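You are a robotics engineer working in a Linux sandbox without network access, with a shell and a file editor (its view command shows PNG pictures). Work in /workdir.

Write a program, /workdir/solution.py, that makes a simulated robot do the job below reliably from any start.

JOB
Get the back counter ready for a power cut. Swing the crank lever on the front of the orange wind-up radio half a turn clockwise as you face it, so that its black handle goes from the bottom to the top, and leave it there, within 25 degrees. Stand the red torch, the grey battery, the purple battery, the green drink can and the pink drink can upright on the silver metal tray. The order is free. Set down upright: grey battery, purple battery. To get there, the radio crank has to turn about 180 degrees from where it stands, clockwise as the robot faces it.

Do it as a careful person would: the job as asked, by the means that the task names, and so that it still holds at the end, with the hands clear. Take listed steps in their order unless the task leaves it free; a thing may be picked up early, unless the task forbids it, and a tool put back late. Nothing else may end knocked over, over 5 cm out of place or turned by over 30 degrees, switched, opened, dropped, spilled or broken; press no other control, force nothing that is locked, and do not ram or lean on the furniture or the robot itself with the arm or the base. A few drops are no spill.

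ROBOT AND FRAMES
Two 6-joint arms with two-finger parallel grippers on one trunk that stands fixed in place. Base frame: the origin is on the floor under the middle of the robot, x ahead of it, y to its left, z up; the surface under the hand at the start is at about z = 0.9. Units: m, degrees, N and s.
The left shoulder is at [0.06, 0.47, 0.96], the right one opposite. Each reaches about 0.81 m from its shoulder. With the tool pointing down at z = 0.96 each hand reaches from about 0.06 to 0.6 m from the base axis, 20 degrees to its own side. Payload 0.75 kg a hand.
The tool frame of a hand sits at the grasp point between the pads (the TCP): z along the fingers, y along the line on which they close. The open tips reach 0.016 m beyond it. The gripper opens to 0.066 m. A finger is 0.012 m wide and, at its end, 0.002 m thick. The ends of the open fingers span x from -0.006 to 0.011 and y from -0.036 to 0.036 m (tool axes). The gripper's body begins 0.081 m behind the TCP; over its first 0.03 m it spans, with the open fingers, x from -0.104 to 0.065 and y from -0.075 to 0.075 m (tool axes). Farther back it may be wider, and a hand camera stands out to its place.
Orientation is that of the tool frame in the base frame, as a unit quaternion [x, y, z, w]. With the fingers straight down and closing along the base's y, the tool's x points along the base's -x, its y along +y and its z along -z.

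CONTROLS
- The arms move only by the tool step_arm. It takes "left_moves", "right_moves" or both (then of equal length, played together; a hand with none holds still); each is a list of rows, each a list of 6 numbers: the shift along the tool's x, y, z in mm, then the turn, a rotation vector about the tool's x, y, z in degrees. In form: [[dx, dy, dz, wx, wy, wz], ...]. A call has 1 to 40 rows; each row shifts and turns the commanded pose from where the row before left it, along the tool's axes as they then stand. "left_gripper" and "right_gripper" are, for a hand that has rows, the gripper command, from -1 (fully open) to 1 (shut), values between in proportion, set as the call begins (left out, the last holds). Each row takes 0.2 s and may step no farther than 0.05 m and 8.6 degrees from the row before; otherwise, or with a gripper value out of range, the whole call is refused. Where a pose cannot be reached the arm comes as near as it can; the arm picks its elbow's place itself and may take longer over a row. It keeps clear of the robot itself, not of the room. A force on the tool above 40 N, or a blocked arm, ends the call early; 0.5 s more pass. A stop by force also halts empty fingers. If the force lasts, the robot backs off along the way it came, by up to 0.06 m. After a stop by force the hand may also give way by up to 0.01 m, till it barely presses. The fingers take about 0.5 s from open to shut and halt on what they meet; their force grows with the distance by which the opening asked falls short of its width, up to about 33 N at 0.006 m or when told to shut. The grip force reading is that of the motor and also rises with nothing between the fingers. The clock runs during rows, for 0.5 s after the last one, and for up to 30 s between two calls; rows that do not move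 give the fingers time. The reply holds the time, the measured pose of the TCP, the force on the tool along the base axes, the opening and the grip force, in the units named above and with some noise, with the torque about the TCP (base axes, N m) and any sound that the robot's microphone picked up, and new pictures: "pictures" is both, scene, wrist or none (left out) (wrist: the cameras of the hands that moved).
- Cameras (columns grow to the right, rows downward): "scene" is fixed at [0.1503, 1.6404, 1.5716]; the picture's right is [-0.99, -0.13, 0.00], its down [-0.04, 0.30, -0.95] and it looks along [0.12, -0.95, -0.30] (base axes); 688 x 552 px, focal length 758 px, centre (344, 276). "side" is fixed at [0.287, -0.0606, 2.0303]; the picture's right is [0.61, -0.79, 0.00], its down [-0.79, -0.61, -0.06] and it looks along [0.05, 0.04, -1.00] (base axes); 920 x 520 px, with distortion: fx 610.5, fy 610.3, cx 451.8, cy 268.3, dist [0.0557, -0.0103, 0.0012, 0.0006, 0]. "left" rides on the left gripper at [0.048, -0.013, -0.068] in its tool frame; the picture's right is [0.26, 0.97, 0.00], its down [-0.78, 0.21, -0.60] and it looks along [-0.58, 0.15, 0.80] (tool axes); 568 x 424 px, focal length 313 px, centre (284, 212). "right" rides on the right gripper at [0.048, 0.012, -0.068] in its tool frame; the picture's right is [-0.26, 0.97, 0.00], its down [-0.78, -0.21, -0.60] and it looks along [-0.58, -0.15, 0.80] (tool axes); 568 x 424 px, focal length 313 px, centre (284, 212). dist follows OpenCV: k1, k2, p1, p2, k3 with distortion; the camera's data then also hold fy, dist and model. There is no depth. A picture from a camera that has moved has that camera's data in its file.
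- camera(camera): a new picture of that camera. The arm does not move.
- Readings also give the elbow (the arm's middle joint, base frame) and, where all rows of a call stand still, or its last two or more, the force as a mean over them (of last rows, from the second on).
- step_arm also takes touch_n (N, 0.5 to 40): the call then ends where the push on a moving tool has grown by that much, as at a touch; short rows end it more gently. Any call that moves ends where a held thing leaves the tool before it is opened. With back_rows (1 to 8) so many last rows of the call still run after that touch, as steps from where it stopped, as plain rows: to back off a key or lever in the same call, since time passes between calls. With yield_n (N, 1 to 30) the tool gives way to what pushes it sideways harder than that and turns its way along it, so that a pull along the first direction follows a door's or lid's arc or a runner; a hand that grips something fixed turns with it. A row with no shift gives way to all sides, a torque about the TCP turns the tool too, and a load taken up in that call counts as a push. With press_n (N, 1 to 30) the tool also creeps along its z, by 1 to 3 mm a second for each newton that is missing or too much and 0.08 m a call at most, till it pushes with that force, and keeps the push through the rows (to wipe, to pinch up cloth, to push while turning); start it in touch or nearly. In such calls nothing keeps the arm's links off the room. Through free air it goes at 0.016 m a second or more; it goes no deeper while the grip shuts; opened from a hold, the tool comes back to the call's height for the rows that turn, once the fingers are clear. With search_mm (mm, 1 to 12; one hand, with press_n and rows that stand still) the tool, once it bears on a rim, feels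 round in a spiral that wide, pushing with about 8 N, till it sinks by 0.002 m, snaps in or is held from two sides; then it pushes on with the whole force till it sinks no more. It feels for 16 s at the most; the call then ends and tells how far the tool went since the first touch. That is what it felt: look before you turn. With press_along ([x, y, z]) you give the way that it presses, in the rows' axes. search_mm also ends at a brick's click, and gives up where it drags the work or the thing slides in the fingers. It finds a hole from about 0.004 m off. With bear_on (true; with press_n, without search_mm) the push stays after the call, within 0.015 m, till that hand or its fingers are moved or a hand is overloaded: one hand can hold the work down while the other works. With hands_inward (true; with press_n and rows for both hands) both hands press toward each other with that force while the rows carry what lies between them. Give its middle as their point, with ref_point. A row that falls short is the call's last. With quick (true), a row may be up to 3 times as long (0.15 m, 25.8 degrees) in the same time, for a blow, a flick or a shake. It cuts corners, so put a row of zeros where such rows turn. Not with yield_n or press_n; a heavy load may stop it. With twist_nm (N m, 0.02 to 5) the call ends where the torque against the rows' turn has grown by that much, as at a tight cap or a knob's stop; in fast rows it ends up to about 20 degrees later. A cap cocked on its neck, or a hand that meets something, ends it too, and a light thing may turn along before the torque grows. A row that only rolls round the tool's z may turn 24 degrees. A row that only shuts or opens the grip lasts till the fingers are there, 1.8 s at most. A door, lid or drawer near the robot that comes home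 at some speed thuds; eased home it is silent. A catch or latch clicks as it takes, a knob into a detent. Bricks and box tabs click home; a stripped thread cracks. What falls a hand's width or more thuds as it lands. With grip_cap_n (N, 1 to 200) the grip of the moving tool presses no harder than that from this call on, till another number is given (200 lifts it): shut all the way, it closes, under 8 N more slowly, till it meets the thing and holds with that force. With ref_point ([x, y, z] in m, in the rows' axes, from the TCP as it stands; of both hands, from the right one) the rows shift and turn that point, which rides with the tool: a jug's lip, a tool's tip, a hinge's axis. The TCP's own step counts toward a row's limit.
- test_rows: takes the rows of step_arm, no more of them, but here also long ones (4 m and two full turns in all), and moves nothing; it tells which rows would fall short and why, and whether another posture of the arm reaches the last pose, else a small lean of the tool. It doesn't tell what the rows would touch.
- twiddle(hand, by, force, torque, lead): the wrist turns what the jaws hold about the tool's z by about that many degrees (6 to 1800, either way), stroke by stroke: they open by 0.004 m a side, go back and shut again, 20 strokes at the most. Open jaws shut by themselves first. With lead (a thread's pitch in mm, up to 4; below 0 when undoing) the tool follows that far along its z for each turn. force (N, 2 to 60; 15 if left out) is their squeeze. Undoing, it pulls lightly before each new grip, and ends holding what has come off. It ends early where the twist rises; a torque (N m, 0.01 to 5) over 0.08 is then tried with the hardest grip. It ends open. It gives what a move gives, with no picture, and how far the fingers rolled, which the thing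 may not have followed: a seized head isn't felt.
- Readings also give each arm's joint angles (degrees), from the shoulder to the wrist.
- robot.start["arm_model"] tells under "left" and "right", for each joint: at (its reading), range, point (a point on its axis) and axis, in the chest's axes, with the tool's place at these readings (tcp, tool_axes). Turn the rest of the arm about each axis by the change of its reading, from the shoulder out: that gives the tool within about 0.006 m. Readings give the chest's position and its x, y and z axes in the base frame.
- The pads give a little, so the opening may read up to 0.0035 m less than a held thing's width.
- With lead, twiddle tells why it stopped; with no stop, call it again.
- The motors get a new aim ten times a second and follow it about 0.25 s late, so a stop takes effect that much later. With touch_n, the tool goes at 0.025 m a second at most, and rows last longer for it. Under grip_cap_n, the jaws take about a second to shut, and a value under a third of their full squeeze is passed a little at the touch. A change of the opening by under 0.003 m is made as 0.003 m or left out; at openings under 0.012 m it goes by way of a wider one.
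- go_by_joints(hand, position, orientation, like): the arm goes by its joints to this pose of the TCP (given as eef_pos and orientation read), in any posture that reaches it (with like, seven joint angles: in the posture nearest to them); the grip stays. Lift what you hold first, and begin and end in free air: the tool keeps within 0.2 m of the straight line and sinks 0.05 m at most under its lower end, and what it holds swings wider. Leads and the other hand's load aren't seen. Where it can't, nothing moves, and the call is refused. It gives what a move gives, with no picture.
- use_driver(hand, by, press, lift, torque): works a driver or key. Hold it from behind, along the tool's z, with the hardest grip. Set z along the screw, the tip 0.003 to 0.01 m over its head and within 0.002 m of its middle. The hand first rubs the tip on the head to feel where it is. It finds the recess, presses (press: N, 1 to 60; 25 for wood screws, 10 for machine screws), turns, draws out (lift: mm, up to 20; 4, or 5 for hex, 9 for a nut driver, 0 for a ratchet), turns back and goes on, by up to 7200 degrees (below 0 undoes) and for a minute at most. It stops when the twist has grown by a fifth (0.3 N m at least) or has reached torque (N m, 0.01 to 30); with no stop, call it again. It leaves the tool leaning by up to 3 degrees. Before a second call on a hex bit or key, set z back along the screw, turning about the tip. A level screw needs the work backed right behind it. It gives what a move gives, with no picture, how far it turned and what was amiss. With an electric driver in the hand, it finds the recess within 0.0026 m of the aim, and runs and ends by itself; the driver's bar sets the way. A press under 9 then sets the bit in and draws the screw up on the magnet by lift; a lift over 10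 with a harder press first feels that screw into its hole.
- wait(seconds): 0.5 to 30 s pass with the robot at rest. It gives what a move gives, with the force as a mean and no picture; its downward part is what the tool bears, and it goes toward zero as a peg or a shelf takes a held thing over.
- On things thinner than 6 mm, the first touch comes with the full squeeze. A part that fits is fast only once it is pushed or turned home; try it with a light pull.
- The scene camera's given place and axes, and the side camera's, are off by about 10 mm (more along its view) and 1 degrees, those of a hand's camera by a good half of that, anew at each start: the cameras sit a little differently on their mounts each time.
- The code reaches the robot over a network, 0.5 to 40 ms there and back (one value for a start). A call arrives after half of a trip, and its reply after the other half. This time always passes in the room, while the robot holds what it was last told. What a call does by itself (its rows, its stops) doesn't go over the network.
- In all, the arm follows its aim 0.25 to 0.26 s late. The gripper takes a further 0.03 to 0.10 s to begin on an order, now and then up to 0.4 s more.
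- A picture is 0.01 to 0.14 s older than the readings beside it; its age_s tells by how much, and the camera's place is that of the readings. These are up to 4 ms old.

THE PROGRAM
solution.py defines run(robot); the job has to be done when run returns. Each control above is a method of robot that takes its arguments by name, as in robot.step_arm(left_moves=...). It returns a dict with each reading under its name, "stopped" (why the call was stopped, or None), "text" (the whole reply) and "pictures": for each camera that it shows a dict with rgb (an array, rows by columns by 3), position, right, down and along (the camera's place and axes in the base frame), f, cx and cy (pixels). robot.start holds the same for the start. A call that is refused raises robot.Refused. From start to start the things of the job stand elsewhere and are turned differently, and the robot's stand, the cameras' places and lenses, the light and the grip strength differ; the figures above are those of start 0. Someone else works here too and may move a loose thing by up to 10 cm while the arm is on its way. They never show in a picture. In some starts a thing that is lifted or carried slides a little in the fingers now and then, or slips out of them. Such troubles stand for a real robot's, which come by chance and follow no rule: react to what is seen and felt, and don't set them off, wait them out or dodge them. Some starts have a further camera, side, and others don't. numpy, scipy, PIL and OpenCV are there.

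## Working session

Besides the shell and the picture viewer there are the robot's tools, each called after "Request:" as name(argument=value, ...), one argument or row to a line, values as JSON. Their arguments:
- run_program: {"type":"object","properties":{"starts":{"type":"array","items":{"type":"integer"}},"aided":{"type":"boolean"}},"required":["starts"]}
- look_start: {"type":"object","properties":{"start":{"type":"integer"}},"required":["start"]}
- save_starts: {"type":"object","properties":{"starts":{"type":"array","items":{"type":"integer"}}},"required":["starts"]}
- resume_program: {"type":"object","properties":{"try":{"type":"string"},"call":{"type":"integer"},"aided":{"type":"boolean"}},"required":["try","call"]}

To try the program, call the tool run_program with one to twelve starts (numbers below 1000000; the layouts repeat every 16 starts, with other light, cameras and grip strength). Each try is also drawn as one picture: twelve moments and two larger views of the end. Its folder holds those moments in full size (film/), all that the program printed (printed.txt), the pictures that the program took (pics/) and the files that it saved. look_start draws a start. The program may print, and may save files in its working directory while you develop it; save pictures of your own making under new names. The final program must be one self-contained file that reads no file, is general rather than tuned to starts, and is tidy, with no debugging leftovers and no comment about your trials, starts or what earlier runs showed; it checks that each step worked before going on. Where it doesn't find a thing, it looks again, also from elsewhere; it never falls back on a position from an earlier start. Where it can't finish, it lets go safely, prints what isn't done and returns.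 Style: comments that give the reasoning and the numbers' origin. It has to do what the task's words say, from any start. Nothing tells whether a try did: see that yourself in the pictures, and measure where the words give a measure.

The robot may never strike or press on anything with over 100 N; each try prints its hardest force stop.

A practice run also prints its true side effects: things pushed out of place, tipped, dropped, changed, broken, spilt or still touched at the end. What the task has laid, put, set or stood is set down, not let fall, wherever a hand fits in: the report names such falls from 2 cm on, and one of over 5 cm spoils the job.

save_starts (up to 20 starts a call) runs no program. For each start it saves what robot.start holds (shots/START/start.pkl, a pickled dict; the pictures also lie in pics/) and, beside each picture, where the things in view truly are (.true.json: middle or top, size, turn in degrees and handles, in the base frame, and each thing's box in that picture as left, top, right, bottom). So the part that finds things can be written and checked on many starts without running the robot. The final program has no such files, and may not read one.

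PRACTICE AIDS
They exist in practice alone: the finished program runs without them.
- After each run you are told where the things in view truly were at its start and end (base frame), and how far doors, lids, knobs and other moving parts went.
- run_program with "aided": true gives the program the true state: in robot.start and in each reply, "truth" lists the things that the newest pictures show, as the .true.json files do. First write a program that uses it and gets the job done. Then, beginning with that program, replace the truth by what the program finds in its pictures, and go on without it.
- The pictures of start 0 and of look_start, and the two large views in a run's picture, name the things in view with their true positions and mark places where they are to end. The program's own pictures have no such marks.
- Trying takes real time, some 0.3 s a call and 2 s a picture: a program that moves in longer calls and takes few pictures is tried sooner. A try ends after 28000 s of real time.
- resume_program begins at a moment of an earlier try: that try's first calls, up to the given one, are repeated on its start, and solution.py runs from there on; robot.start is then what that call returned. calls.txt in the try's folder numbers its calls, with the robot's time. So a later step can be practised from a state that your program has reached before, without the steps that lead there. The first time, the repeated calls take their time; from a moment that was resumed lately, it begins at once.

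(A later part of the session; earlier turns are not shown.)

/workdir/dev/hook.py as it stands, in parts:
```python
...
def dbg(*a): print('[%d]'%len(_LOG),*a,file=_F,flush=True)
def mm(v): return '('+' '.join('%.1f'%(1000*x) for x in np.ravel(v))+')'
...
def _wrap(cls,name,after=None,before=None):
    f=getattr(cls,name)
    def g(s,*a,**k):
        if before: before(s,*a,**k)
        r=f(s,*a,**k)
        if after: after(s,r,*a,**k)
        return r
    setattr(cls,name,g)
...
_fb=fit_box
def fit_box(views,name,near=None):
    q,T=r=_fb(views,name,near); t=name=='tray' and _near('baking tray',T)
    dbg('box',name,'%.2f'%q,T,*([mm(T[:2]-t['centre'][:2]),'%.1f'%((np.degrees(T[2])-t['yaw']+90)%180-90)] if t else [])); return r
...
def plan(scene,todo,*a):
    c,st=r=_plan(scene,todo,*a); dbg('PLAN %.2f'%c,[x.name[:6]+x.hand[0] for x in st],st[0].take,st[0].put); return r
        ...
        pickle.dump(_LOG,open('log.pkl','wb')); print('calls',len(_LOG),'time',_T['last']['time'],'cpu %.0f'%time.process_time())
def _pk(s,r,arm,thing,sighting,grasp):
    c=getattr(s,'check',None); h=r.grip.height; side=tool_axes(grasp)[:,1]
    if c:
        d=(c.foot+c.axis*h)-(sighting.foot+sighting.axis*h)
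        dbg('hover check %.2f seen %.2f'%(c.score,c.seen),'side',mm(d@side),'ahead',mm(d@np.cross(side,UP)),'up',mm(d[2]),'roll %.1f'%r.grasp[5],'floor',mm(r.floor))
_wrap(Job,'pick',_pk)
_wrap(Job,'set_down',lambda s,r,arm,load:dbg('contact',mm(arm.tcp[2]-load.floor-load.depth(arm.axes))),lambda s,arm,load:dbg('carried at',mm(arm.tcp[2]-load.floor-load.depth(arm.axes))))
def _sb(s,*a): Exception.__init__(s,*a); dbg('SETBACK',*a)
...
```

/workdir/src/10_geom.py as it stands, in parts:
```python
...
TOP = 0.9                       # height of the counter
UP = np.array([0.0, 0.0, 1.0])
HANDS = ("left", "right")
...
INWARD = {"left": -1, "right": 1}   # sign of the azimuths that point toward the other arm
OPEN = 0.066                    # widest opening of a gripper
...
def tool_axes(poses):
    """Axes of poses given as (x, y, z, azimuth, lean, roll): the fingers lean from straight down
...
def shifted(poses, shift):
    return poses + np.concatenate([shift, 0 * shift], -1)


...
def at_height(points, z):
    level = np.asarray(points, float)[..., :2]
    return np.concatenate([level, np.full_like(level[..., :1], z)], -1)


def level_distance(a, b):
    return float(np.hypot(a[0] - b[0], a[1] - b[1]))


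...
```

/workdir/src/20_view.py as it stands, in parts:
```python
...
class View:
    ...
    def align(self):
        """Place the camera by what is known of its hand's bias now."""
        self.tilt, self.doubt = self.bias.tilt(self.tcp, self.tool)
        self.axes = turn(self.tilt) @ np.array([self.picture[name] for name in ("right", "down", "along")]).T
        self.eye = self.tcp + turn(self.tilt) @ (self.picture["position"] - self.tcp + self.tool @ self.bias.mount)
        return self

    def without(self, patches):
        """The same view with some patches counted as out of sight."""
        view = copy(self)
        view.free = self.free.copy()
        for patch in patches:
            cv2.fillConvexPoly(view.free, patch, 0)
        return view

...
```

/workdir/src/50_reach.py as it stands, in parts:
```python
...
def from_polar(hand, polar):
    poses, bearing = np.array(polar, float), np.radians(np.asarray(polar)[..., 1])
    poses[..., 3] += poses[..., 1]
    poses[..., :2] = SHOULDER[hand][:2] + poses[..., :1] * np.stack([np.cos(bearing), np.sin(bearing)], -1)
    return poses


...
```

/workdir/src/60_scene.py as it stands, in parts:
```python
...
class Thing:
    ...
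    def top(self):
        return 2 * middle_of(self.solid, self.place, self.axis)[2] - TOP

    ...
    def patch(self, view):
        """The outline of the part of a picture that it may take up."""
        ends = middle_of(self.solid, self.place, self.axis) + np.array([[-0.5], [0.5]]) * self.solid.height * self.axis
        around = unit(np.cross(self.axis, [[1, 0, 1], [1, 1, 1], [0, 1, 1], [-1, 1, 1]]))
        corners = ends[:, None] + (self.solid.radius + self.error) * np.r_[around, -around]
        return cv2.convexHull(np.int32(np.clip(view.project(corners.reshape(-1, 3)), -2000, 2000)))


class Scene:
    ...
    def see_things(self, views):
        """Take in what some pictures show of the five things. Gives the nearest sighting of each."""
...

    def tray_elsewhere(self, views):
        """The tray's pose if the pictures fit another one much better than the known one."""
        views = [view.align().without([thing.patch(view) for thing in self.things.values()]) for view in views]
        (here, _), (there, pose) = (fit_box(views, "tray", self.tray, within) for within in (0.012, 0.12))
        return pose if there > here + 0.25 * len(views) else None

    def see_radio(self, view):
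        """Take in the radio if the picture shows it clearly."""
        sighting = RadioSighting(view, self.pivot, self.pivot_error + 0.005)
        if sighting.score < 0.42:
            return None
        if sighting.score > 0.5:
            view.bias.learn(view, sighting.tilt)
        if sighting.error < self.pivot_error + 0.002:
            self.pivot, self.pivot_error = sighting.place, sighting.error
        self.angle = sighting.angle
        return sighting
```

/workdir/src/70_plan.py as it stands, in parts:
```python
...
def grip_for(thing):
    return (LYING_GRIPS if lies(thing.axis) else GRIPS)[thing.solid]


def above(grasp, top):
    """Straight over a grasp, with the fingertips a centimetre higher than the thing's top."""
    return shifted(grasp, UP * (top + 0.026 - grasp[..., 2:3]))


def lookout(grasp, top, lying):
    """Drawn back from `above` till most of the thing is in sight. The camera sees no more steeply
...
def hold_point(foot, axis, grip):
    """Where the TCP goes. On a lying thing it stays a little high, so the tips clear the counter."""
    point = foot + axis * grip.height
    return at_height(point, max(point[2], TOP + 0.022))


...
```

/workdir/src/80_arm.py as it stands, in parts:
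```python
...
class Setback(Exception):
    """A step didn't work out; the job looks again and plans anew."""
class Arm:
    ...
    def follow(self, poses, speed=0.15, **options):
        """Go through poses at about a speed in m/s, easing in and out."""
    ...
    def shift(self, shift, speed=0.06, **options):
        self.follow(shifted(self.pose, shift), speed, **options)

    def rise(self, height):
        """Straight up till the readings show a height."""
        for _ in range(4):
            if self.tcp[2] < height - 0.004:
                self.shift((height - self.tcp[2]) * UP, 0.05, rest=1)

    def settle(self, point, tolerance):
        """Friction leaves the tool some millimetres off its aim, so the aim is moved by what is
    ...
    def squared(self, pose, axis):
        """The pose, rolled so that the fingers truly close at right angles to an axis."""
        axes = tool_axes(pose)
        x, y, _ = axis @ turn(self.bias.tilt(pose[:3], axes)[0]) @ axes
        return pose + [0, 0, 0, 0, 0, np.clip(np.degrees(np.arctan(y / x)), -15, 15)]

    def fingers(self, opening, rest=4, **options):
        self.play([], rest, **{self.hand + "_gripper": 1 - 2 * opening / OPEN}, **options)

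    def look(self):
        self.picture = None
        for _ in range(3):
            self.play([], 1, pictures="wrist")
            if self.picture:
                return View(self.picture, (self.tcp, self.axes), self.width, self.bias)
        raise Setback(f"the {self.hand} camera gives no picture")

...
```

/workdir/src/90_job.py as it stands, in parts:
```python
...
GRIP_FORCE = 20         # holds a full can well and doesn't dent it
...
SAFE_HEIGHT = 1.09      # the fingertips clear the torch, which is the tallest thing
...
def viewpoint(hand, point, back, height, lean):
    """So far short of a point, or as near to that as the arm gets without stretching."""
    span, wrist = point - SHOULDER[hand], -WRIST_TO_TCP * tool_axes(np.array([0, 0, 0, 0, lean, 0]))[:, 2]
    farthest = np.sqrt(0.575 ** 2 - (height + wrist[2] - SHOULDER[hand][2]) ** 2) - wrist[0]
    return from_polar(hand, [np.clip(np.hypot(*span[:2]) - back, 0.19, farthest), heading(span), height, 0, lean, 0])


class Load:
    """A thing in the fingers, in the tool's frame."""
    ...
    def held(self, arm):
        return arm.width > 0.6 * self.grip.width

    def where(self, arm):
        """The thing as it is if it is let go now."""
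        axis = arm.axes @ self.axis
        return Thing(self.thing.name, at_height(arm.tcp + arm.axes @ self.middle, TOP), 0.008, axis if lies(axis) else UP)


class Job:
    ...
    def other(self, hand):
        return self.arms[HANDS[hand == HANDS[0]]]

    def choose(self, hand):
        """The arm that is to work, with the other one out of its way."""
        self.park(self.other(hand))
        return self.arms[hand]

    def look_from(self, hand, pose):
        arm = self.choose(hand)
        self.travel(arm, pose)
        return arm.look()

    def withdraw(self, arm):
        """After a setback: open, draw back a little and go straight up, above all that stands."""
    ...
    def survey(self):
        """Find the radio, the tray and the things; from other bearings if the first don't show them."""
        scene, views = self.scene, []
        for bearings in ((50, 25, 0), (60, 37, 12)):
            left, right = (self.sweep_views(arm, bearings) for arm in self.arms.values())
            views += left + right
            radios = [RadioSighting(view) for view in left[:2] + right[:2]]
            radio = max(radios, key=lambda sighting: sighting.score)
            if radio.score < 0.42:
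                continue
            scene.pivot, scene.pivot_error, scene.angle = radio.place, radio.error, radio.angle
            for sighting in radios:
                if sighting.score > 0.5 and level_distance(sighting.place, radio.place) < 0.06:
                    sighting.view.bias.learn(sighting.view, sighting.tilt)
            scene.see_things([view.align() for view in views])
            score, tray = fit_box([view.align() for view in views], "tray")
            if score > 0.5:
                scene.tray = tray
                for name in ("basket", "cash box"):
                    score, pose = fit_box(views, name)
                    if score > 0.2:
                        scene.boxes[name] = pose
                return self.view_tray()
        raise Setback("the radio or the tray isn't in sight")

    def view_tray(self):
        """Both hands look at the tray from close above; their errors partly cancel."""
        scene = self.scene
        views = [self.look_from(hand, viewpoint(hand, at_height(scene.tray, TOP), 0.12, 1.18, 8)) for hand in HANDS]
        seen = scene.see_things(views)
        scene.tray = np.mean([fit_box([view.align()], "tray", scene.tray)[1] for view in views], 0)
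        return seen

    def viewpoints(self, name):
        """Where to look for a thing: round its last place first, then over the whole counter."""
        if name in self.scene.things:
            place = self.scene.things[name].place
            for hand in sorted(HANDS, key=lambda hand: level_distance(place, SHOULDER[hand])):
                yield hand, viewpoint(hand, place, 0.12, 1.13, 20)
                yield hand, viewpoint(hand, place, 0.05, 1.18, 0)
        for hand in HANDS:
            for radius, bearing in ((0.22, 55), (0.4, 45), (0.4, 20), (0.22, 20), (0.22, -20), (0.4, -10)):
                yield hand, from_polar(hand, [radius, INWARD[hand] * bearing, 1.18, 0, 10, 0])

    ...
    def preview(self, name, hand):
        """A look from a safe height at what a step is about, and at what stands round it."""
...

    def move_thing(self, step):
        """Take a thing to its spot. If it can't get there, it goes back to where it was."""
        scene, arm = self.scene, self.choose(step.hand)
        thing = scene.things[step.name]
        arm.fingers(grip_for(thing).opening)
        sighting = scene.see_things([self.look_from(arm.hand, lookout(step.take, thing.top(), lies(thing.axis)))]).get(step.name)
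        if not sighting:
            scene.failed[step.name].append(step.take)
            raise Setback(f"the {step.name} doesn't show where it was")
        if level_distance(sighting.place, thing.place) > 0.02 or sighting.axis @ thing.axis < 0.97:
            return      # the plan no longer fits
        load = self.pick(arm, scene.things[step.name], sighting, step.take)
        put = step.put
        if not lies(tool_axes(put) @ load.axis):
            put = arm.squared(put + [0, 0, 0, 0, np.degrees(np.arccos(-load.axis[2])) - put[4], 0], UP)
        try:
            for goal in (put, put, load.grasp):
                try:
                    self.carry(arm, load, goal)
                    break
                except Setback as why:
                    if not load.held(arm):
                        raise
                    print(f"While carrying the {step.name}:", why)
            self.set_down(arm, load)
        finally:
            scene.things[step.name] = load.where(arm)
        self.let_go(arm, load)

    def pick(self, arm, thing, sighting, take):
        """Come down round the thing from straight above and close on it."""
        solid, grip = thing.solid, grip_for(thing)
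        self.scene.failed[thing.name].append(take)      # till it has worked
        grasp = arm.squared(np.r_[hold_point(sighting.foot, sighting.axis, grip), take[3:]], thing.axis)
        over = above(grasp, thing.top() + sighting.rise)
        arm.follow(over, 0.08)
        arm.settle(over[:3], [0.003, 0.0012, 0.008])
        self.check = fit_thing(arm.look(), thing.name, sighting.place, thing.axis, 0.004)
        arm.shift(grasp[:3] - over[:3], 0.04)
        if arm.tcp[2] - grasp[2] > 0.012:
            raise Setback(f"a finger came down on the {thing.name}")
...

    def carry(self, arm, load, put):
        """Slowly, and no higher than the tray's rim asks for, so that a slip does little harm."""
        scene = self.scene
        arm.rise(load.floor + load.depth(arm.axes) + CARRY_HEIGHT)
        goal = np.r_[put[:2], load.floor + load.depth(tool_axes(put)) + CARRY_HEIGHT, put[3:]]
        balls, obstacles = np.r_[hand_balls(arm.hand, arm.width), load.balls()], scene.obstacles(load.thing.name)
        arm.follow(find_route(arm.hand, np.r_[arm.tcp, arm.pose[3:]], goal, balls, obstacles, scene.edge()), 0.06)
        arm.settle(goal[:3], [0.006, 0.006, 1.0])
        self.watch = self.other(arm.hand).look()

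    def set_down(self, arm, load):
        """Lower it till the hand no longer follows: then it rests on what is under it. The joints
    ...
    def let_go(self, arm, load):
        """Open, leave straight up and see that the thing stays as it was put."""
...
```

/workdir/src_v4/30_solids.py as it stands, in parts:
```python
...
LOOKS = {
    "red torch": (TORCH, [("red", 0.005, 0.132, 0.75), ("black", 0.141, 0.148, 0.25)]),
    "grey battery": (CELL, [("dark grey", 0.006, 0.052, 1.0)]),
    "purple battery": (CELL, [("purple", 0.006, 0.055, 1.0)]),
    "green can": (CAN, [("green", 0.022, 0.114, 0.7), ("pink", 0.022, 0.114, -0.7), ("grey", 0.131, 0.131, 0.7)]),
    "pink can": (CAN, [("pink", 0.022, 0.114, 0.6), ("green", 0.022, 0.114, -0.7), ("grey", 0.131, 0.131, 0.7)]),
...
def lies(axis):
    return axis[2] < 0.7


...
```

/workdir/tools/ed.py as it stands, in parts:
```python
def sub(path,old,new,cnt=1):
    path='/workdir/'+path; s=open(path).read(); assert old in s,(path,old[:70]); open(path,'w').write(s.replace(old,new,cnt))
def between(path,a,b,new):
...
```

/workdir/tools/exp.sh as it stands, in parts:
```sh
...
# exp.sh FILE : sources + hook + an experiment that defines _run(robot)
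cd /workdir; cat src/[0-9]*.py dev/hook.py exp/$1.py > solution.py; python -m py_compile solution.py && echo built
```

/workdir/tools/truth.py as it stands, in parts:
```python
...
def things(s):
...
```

```bash
cd /workdir && PYTHONPATH=tools python - <<'E'
from ed import *
between('src/60_scene.py','    def tray_elsewhere','    def see_radio','''    def find_tray(self, views):
        """Where some pictures show the tray, and whether that is clearly not where it was."""
        views = [view.align().without([thing.patch(view) for thing in self.things.values()]) for view in views]
        (here, _), (there, pose) = (fit_box(views, "tray", self.tray, within) for within in (0.012, 0.12))
        return pose, there > here + 0.12 * len(views) and level_distance(pose, self.tray) > 0.03

''')
sub('src/20_view.py','''        """The same view with some patches counted as out of sight."""
        view = copy(self)
        view.free = self.free.copy()
''','''        """The same view with some patches, and the black of an arm, counted as out of sight."""
        view = copy(self)
        view.free = self.free * (cv2.dilate(self.colours["black"], np.ones((5, 5), np.uint8)) < 0.5)
''')
sub('src/90_job.py','                return self.view_tray()\n','                return self.view_tray(first=True)\n')
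between('src/90_job.py','    def view_tray','    def viewpoints','''    def view_tray(self, first=False):
        """Both hands look at the tray from close above; their errors partly cancel. Later looks
        are hindered by what stands on it, so they only count if it has clearly been moved."""
        scene = self.scene
        views = [self.look_from(hand, viewpoint(hand, at_height(scene.tray, TOP), 0.12, 1.18, 8)) for hand in HANDS]
        seen = scene.see_things(views)
        pose, moved = scene.find_tray(views)
        if first or moved:
            scene.tray = pose
        return seen

''')
between('src/90_job.py','    def move_thing','    def carry','''    def move_thing(self, step):
        """Take a thing to its spot. If it can't be put there, it goes back to where it was."""
        scene, arm = self.scene, self.choose(step.hand)
        arm.fingers(grip_for(scene.things[step.name]).opening)
        scene.failed[step.name].append(step.take)       # till it has worked
        grasp = self.hover(arm, scene.things[step.name], step.take)
        load = grasp is not None and self.pick(arm, scene.things[step.name], grasp)
        scene.failed[step.name].pop()
        if not load:
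            return
        put = step.put
        if not lies(tool_axes(put) @ load.axis):
            put = arm.squared(put + [0, 0, 0, 0, np.degrees(np.arccos(-load.axis[2])) - put[4], 0], UP)
        try:
            arrived = self.bring(arm, load, put) and not self.tray_has_moved(self.other(arm.hand))
            if not arrived:
                self.bring(arm, load, load.grasp)
            self.set_down(arm, load)
        finally:
            scene.things[step.name] = load.where(arm)
        self.let_go(arm, load)
        if not arrived:
            self.view_tray()
            raise Setback(f"the {step.name} had to be put back")

    def hover(self, arm, thing, take):
        """Sight the thing from close behind and go to straight above it. Gives the grasp, or None
        if it stands so differently that the plan no longer fits.

        Someone may move it meanwhile, so it is looked at once more from above. Little of it shows
        there; in doubt, the hand goes back for a better look."""
        for _ in range(2):
            view = self.look_from(arm.hand, lookout(take, thing.top(), lies(thing.axis)))
            sighting = self.scene.see_things([view]).get(thing.name)
            if not sighting:
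                raise Setback(f"the {thing.name} doesn't show where it was")
            if level_distance(sighting.place, thing.place) > 0.02 or sighting.axis @ thing.axis < 0.97:
                return None
            axis = self.scene.things[thing.name].axis
            grasp = arm.squared(np.r_[hold_point(sighting.foot, sighting.axis, grip_for(thing)), take[3:]], axis)
            over = above(grasp, thing.top() + sighting.rise)
            arm.follow(over, 0.08)
            arm.settle(over[:3], [0.003, 0.0012, 0.008])
            check = fit_thing(arm.look(), thing.name, sighting.place, axis, 0.004)
            if check.score > min(0.65, 1.6 * check.seen) and level_distance(check.place, sighting.place) < 0.012:
                break
        return grasp, grasp[2] - over[2]

    def pick(self, arm, thing, grasp):
        """Come straight down round the thing and close on it."""
        (grasp, descent), grip = grasp, grip_for(thing)
        arm.shift(descent * UP, 0.04)
        if arm.tcp[2] - grasp[2] > 0.012:
            raise Setback(f"a finger came down on the {thing.name}")
        arm.settle(grasp[:3], [0.004, 0.003, 0.003])
        arm.fingers(0, 7, grip_cap_n=GRIP_FORCE)
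        if abs(arm.width - grip.width + 0.001) > 0.006:
            raise Setback(f"the {thing.name} isn't in the fingers")
        arm.weight = grip.weight
        return Load(arm, thing, grasp, grasp[:3] + thing.axis * (thing.solid.height / 2 - grip.height), thing.axis)

    def bring(self, arm, load, put):
        """Carry the load to over a spot, at a second try if the arm is stopped. Gives whether it is there."""
        for _ in range(2):
            try:
                self.carry(arm, load, put)
                return True
            except Setback as why:
                if not load.held(arm):
                    raise
                print(f"While carrying the {load.thing.name}:", why)
        return False

    def tray_has_moved(self, arm):
        """The idle hand looks on from afar. That is rough, so it raises the alarm only once."""
        moved = not self.setbacks["tray"] and self.scene.find_tray([arm.look()])[1]
        self.setbacks["tray"] += moved
        return moved

''')
sub('src/90_job.py','''        self.watch = self.other(arm.hand).look()
''','')
# cleaner hand-over between hover and pick
sub('src/90_job.py','''        return grasp, grasp[2] - over[2]
''','''        return shifted(arm.pose, (grasp[2] - over[2]) * UP), grasp
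''')
sub('src/90_job.py','''        grasp = self.hover(arm, scene.things[step.name], step.take)
        load = grasp is not None and self.pick(arm, scene.things[step.name], grasp)
''','''        poses = self.hover(arm, scene.things[step.name], step.take)
        load = poses and self.pick(arm, scene.things[step.name], *poses)
''')
sub('src/90_job.py','''Gives the grasp, or None
        if it stands so differently that the plan no longer fits.''','''Gives the aim that brings
        the hand to the grasp, and that grasp; or None if the plan no longer fits how it stands.''')
sub('src/90_job.py','''    def pick(self, arm, thing, grasp):''','''    def pick(self, arm, thing, aim, grasp):''')
sub('src/90_job.py','''        (grasp, descent), grip = grasp, grip_for(thing)
        arm.shift(descent * UP, 0.04)
''','''        grip = grip_for(thing)
        arm.follow(aim, 0.04)
''')
between('dev/hook.py','def _pk(','_wrap(Job,\'set_down\'','''_wrap(Job,'pick',lambda s,r,arm,*a:dbg('picked roll %.1f'%r.grasp[5],'floor',mm(r.floor),'droop %.2f'%np.degrees(arm.droop[0])))
_ft=fit_thing
def fit_thing(view,name,place,axis=UP,trust=None):
    c=_ft(view,name,place,axis,trust)
    if trust==0.004: dbg('hover check %.2f seen %.2f'%(c.score,c.seen),mm((c.place-place)[:2]))
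    return c
''')
sub('dev/hook.py','def fit_box(views,name,near=None):\n    q,T=r=_fb(views,name,near)','def fit_box(views,name,*a):\n    q,T=r=_fb(views,name,*a)')
E
cat > exp/lay.py <<'E'

def _run(robot):
    job=Job(robot); job.survey(); scene=job.scene; rng=np.random.default_rng(int(1000*abs(robot.start['left_eef_pos'][0]*1000))%1000)
    todo=list(LOOKS); laid=0
    while todo:
        step=plan(scene,todo,todo)[1][0]; name=step.name; todo.remove(name)
        try:
            job.preview(name,step.hand); arm=job.choose(step.hand); thing=scene.things[name]
            arm.fingers(grip_for(thing).opening); poses=job.hover(arm,thing,step.take)
            if not poses: continue
            load=job.pick(arm,scene.things[name],*poses)
            goal=step.put.copy()
            if laid%2: goal[:2]=load.grasp[:2]+0.25*(step.put[:2]-load.grasp[:2])
            job.carry(arm,load,goal); laid+=1
            tip=rng.choice([-1,1])
            change=np.array([0,0,-.012,0,0,45*tip]) if rng.random()<.6 else np.array([0,0,-.012,0,32,0])
            arm.follow(arm.pose+change,.06); arm.weight=0; arm.fingers(OPEN); arm.rise(SAFE_HEIGHT)
            scene.things[name]=load.where(arm); scene.things[name].error=.05; dbg('LAID',name,scene.things[name].place,arm.axes@load.axis)
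            place=scene.things[name].place
            for a in ((.12,1.13,20),(.05,1.18,0),(.03,1.09,10)): job.look_from(arm.hand,viewpoint(arm.hand,place,*a))
        except Setback as e:
            for arm in job.arms.values(): job.withdraw(arm)
    for hand in HANDS:
        for radius,bearing in ((.22,55),(.4,45),(.4,20),(.22,20)): job.look_from(hand,from_polar(hand,[radius,INWARD[hand]*bearing,1.18,0,10,0]))
E
tools/exp.sh lay
```

```text
built
```

Request:
run_program(
  starts=[44,45,46],
  aided=true,
)

```text
start 44: the program crashed; ended at 11 s after 6 calls; force stops 0; side effects: none; picture: runs/023_start44/film.png
truly, at the start (base frame, m): radio crank middle [0.657, 0.14, 0.961], turned to 0.0 degrees (shut 0.0, open 360.0); torch battery middle [0.31, -0.302, 0.93], turned 109.0 degrees; baking tray middle [0.487, 0.164, 0.909], turned -178.0 degrees; torch middle [0.361, -0.21, 0.975], turned 24.0 degrees; torch battery middle [0.627, -0.199, 0.93], turned 52.0 degrees; drink can middle [0.319, 0.419, 0.967], turned 1.0 degrees; drink can middle [0.457, 0.412, 0.967], turned -74.0 degrees; wind-up radio power switch middle [0.67, 0.25, 1.035], turned to 0.0 degrees (shut 0.0, open 90.0); pod key middle [0.609, 0.43, 0.904], turned -72.0 degrees
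truly, at the end (base frame, m): radio crank middle [0.657, 0.14, 0.961], turned to 0.0 degrees (shut 0.0, open 360.0); torch battery middle [0.31, -0.302, 0.93], turned 109.0 degrees; baking tray middle [0.487, 0.164, 0.909], turned -178.0 degrees; torch middle [0.361, -0.21, 0.975], turned 24.0 degrees; torch battery middle [0.627, -0.199, 0.93], turned 52.0 degrees; drink can middle [0.319, 0.419, 0.967], turned 1.0 degrees; drink can middle [0.457, 0.412, 0.967], turned -74.0 degrees
truly, parts that move: radio crank turns from 0 (shut) to 360 (open) degrees: 0 at the start, 0 to 0 on the way, 0 at the end; wind-up radio power switch turns from 0 (shut) to 90 (open) degrees: 0 at the start, 0 to 0 on the way, 0 at the end
calls 7 time 10.6 cpu 0
Traceback (most recent call last):
  File "solution.py", line 1834, in run
    try: _run(_Rob(robot))
         ~~~~^^^^^^^^^^^^^
  File "solution.py", line 1849, in _run
    job=Job(robot); job.survey(); scene=job.scene; rng=np.random.default_rng(int(1000*abs(robot.start['left_eef_pos'][0]*1000))%1000)
                    ~~~~~~~~~~^^
  File "solution.py", line 1469, in survey
    left, right = (self.sweep_views(arm, bearings) for arm in self.arms.values())
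    ^^^^^^^^^^^
  File "solution.py", line 1469, in <genexpr>
    left, right = (self.sweep_views(arm, bearings) for arm in self.arms.values())
                   ~~~~~~~~~~~~~~~~^^^^^^^^^^^^^^^
  File "solution.py", line 1455, in sweep_views
    arm.follow(arm.pose + [0, 0, 0.05, 0, 10, 0], rest=0)
    ~~~~~~~~~~^^^^^^^^^^^^^^^^^^^^^^^^^^^^^^^^^^^^^^^^^^^
  File "solution.py", line 1804, in g
    r=f(s,*a,**k)
  File "solution.py", line 1288, in follow
    raise Setback(stopped)
<run_path>.Setback: out of reach

start 45: the program ran to its end; ended at 379 s after 143 calls; force stops 0; side effects: can lime tipped; can cherry tipped; cell grey tipped; torch red tipped; torch red was dropped, not set down; torch battery was let fall 4 cm into its place; picture: runs/023_start45/film.png
truly, at the start (base frame, m): radio crank middle [0.707, 0.09, 0.961], turned to 0.0 degrees (shut 0.0, open 360.0); torch battery middle [0.55, -0.272, 0.93], turned -109.0 degrees; baking tray middle [0.486, 0.162, 0.909], turned 19.0 degrees; torch middle [0.511, -0.193, 0.975], turned -20.0 degrees; torch battery middle [0.59, -0.151, 0.93], turned -27.0 degrees; drink can middle [0.358, 0.552, 0.967], turned 108.0 degrees; drink can middle [0.414, 0.413, 0.967], turned -176.0 degrees; wind-up radio power switch middle [0.72, 0.2, 1.035], turned to 0.0 degrees (shut 0.0, open 90.0); pod key middle [0.615, 0.448, 0.904], turned -72.0 degrees
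truly, at the end (base frame, m): radio crank middle [0.707, 0.09, 0.961], turned to 0.0 degrees (shut 0.0, open 360.0); torch battery middle [0.51, -0.218, 0.917], turned -27.0 degrees; baking tray middle [0.485, 0.162, 0.909], turned 19.0 degrees; torch middle [0.484, 0.116, 0.927], turned 159.0 degrees; torch battery middle [0.571, -0.089, 0.93], turned 4.0 degrees; drink can middle [0.372, 0.222, 0.941], turned -165.0 degrees; drink can middle [0.611, 0.148, 0.933], turned 138.0 degrees
truly, parts that move: radio crank turns from 0 (shut) to 360 (open) degrees: 0 at the start, 0 to 0 on the way, 0 at the end; wind-up radio power switch turns from 0 (shut) to 90 (open) degrees: 0 at the start, 0 to 0 on the way, 0 at the end
calls 144 time 378.9 cpu 35

start 46: the program crashed; ended at 242 s after 86 calls; force stops 0; side effects: can lime tipped; torch red tipped; torch red was dropped, not set down; torch was let fall 5 cm into its place; picture: runs/023_start46/film.png
truly, at the start (base frame, m): radio crank middle [0.657, 0.14, 0.961], turned to 0.0 degrees (shut 0.0, open 360.0); torch battery middle [0.566, -0.308, 0.93], turned 165.0 degrees; baking tray middle [0.44, 0.099, 0.909], turned 149.0 degrees; torch middle [0.411, -0.17, 0.975], turned -66.0 degrees; torch battery middle [0.483, -0.176, 0.93], turned 82.0 degrees; drink can middle [0.37, 0.519, 0.967], turned -3.0 degrees; drink can middle [0.547, 0.45, 0.967], turned 97.0 degrees; wind-up radio power switch middle [0.67, 0.25, 1.035], turned to 0.0 degrees (shut 0.0, open 90.0)
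truly, at the end (base frame, m): radio crank middle [0.657, 0.14, 0.961], turned to 0.0 degrees (shut 0.0, open 360.0); torch battery middle [0.566, -0.308, 0.93], turned 165.0 degrees; baking tray middle [0.44, 0.099, 0.909], turned 149.0 degrees; torch middle [0.342, 0.108, 0.927], turned -24.0 degrees; torch battery middle [0.483, -0.176, 0.93], turned 82.0 degrees; drink can middle [0.332, 0.413, 0.929], turned -59.0 degrees; drink can middle [0.541, 0.116, 0.971], turned 12.0 degrees; post tray middle [0.585, -0.5, 0.932], turned -90.0 degrees
truly, parts that move: radio crank turns from 0 (shut) to 360 (open) degrees: 0 at the start, 0 to 0 on the way, 0 at the end; wind-up radio power switch turns from 0 (shut) to 90 (open) degrees: 0 at the start, 0 to 0 on the way, 0 at the end; pod key cabinet door turns from 0 (shut) to 105 (open) degrees: 0 at the start, 0 to 0 on the way, 0 at the end
calls 87 time 242.3 cpu 32
Traceback (most recent call last):
  File "solution.py", line 1834, in run
    try: _run(_Rob(robot))
         ~~~~^^^^^^^^^^^^^
  File "solution.py", line 1870, in _run
    for radius,bearing in ((.22,55),(.4,45),(.4,20),(.22,20)): job.look_from(hand,from_polar(hand,[radius,INWARD[hand]*bearing,1.18,0,10,0]))
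                                                               ~~~~~~~~~~~~~^^^^^^^^^^^^^^^^^^^^^^^^^^^^^^^^^^^^^^^^^^^^^^^^^^^^^^^^^^^^^^^^^
  File "solution.py", line 1433, in look_from
    arm = self.choose(hand)
  File "solution.py", line 1429, in choose
    self.park(self.other(hand))
    ~~~~~~~~~^^^^^^^^^^^^^^^^^^
  File "solution.py", line 1422, in park
    self.travel(arm, goal)
    ~~~~~~~~~~~^^^^^^^^^^^
  File "solution.py", line 1416, in travel
    arm.follow(find_route(arm.hand, arm.pose, goal, hand_balls(arm.hand, arm.width), self.scene.obstacles()))
    ~~~~~~~~~~^^^^^^^^^^^^^^^^^^^^^^^^^^^^^^^^^^^^^^^^^^^^^^^^^^^^^^^^^^^^^^^^^^^^^^^^^^^^^^^^^^^^^^^^^^^^^^^
  File "solution.py", line 1804, in g
    r=f(s,*a,**k)
  File "solution.py", line 1288, in follow
    raise Setback(stopped)
<run_path>.Setback: out of reach
```

```bash
cd /workdir && ls && wc -l src/*.py && cat tools/build.sh && ls runs | tail -20
```

```text
__pycache__
dev
exp
pics
runs
shots
solution.py
src
src_v1
src_v2
src_v3
src_v4
start0
tools
view
  106 src/10_geom.py
  176 src/20_view.py
  229 src/30_solids.py
  155 src/40_fixtures.py
  134 src/50_reach.py
  153 src/60_scene.py
  251 src/70_plan.py
  153 src/80_arm.py
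  423 src/90_job.py
 1780 total
#!/bin/bash
cd /workdir
if [ "$1" = final ]; then cat src/[0-9]*.py > solution.py; else cat src/[0-9]*.py dev/hook.py > solution.py; fi
python -m py_compile solution.py && wc -l solution.py
018_start27
019_start32
019_start33
019_start34
019_start35
019_start36
019_start37
019_start38
019_start39
020_start37
020_start38
021_start37
021_start39
022_start32
022_start4
022_start42
022_start43
023_start44
023_start45
023_start46
```

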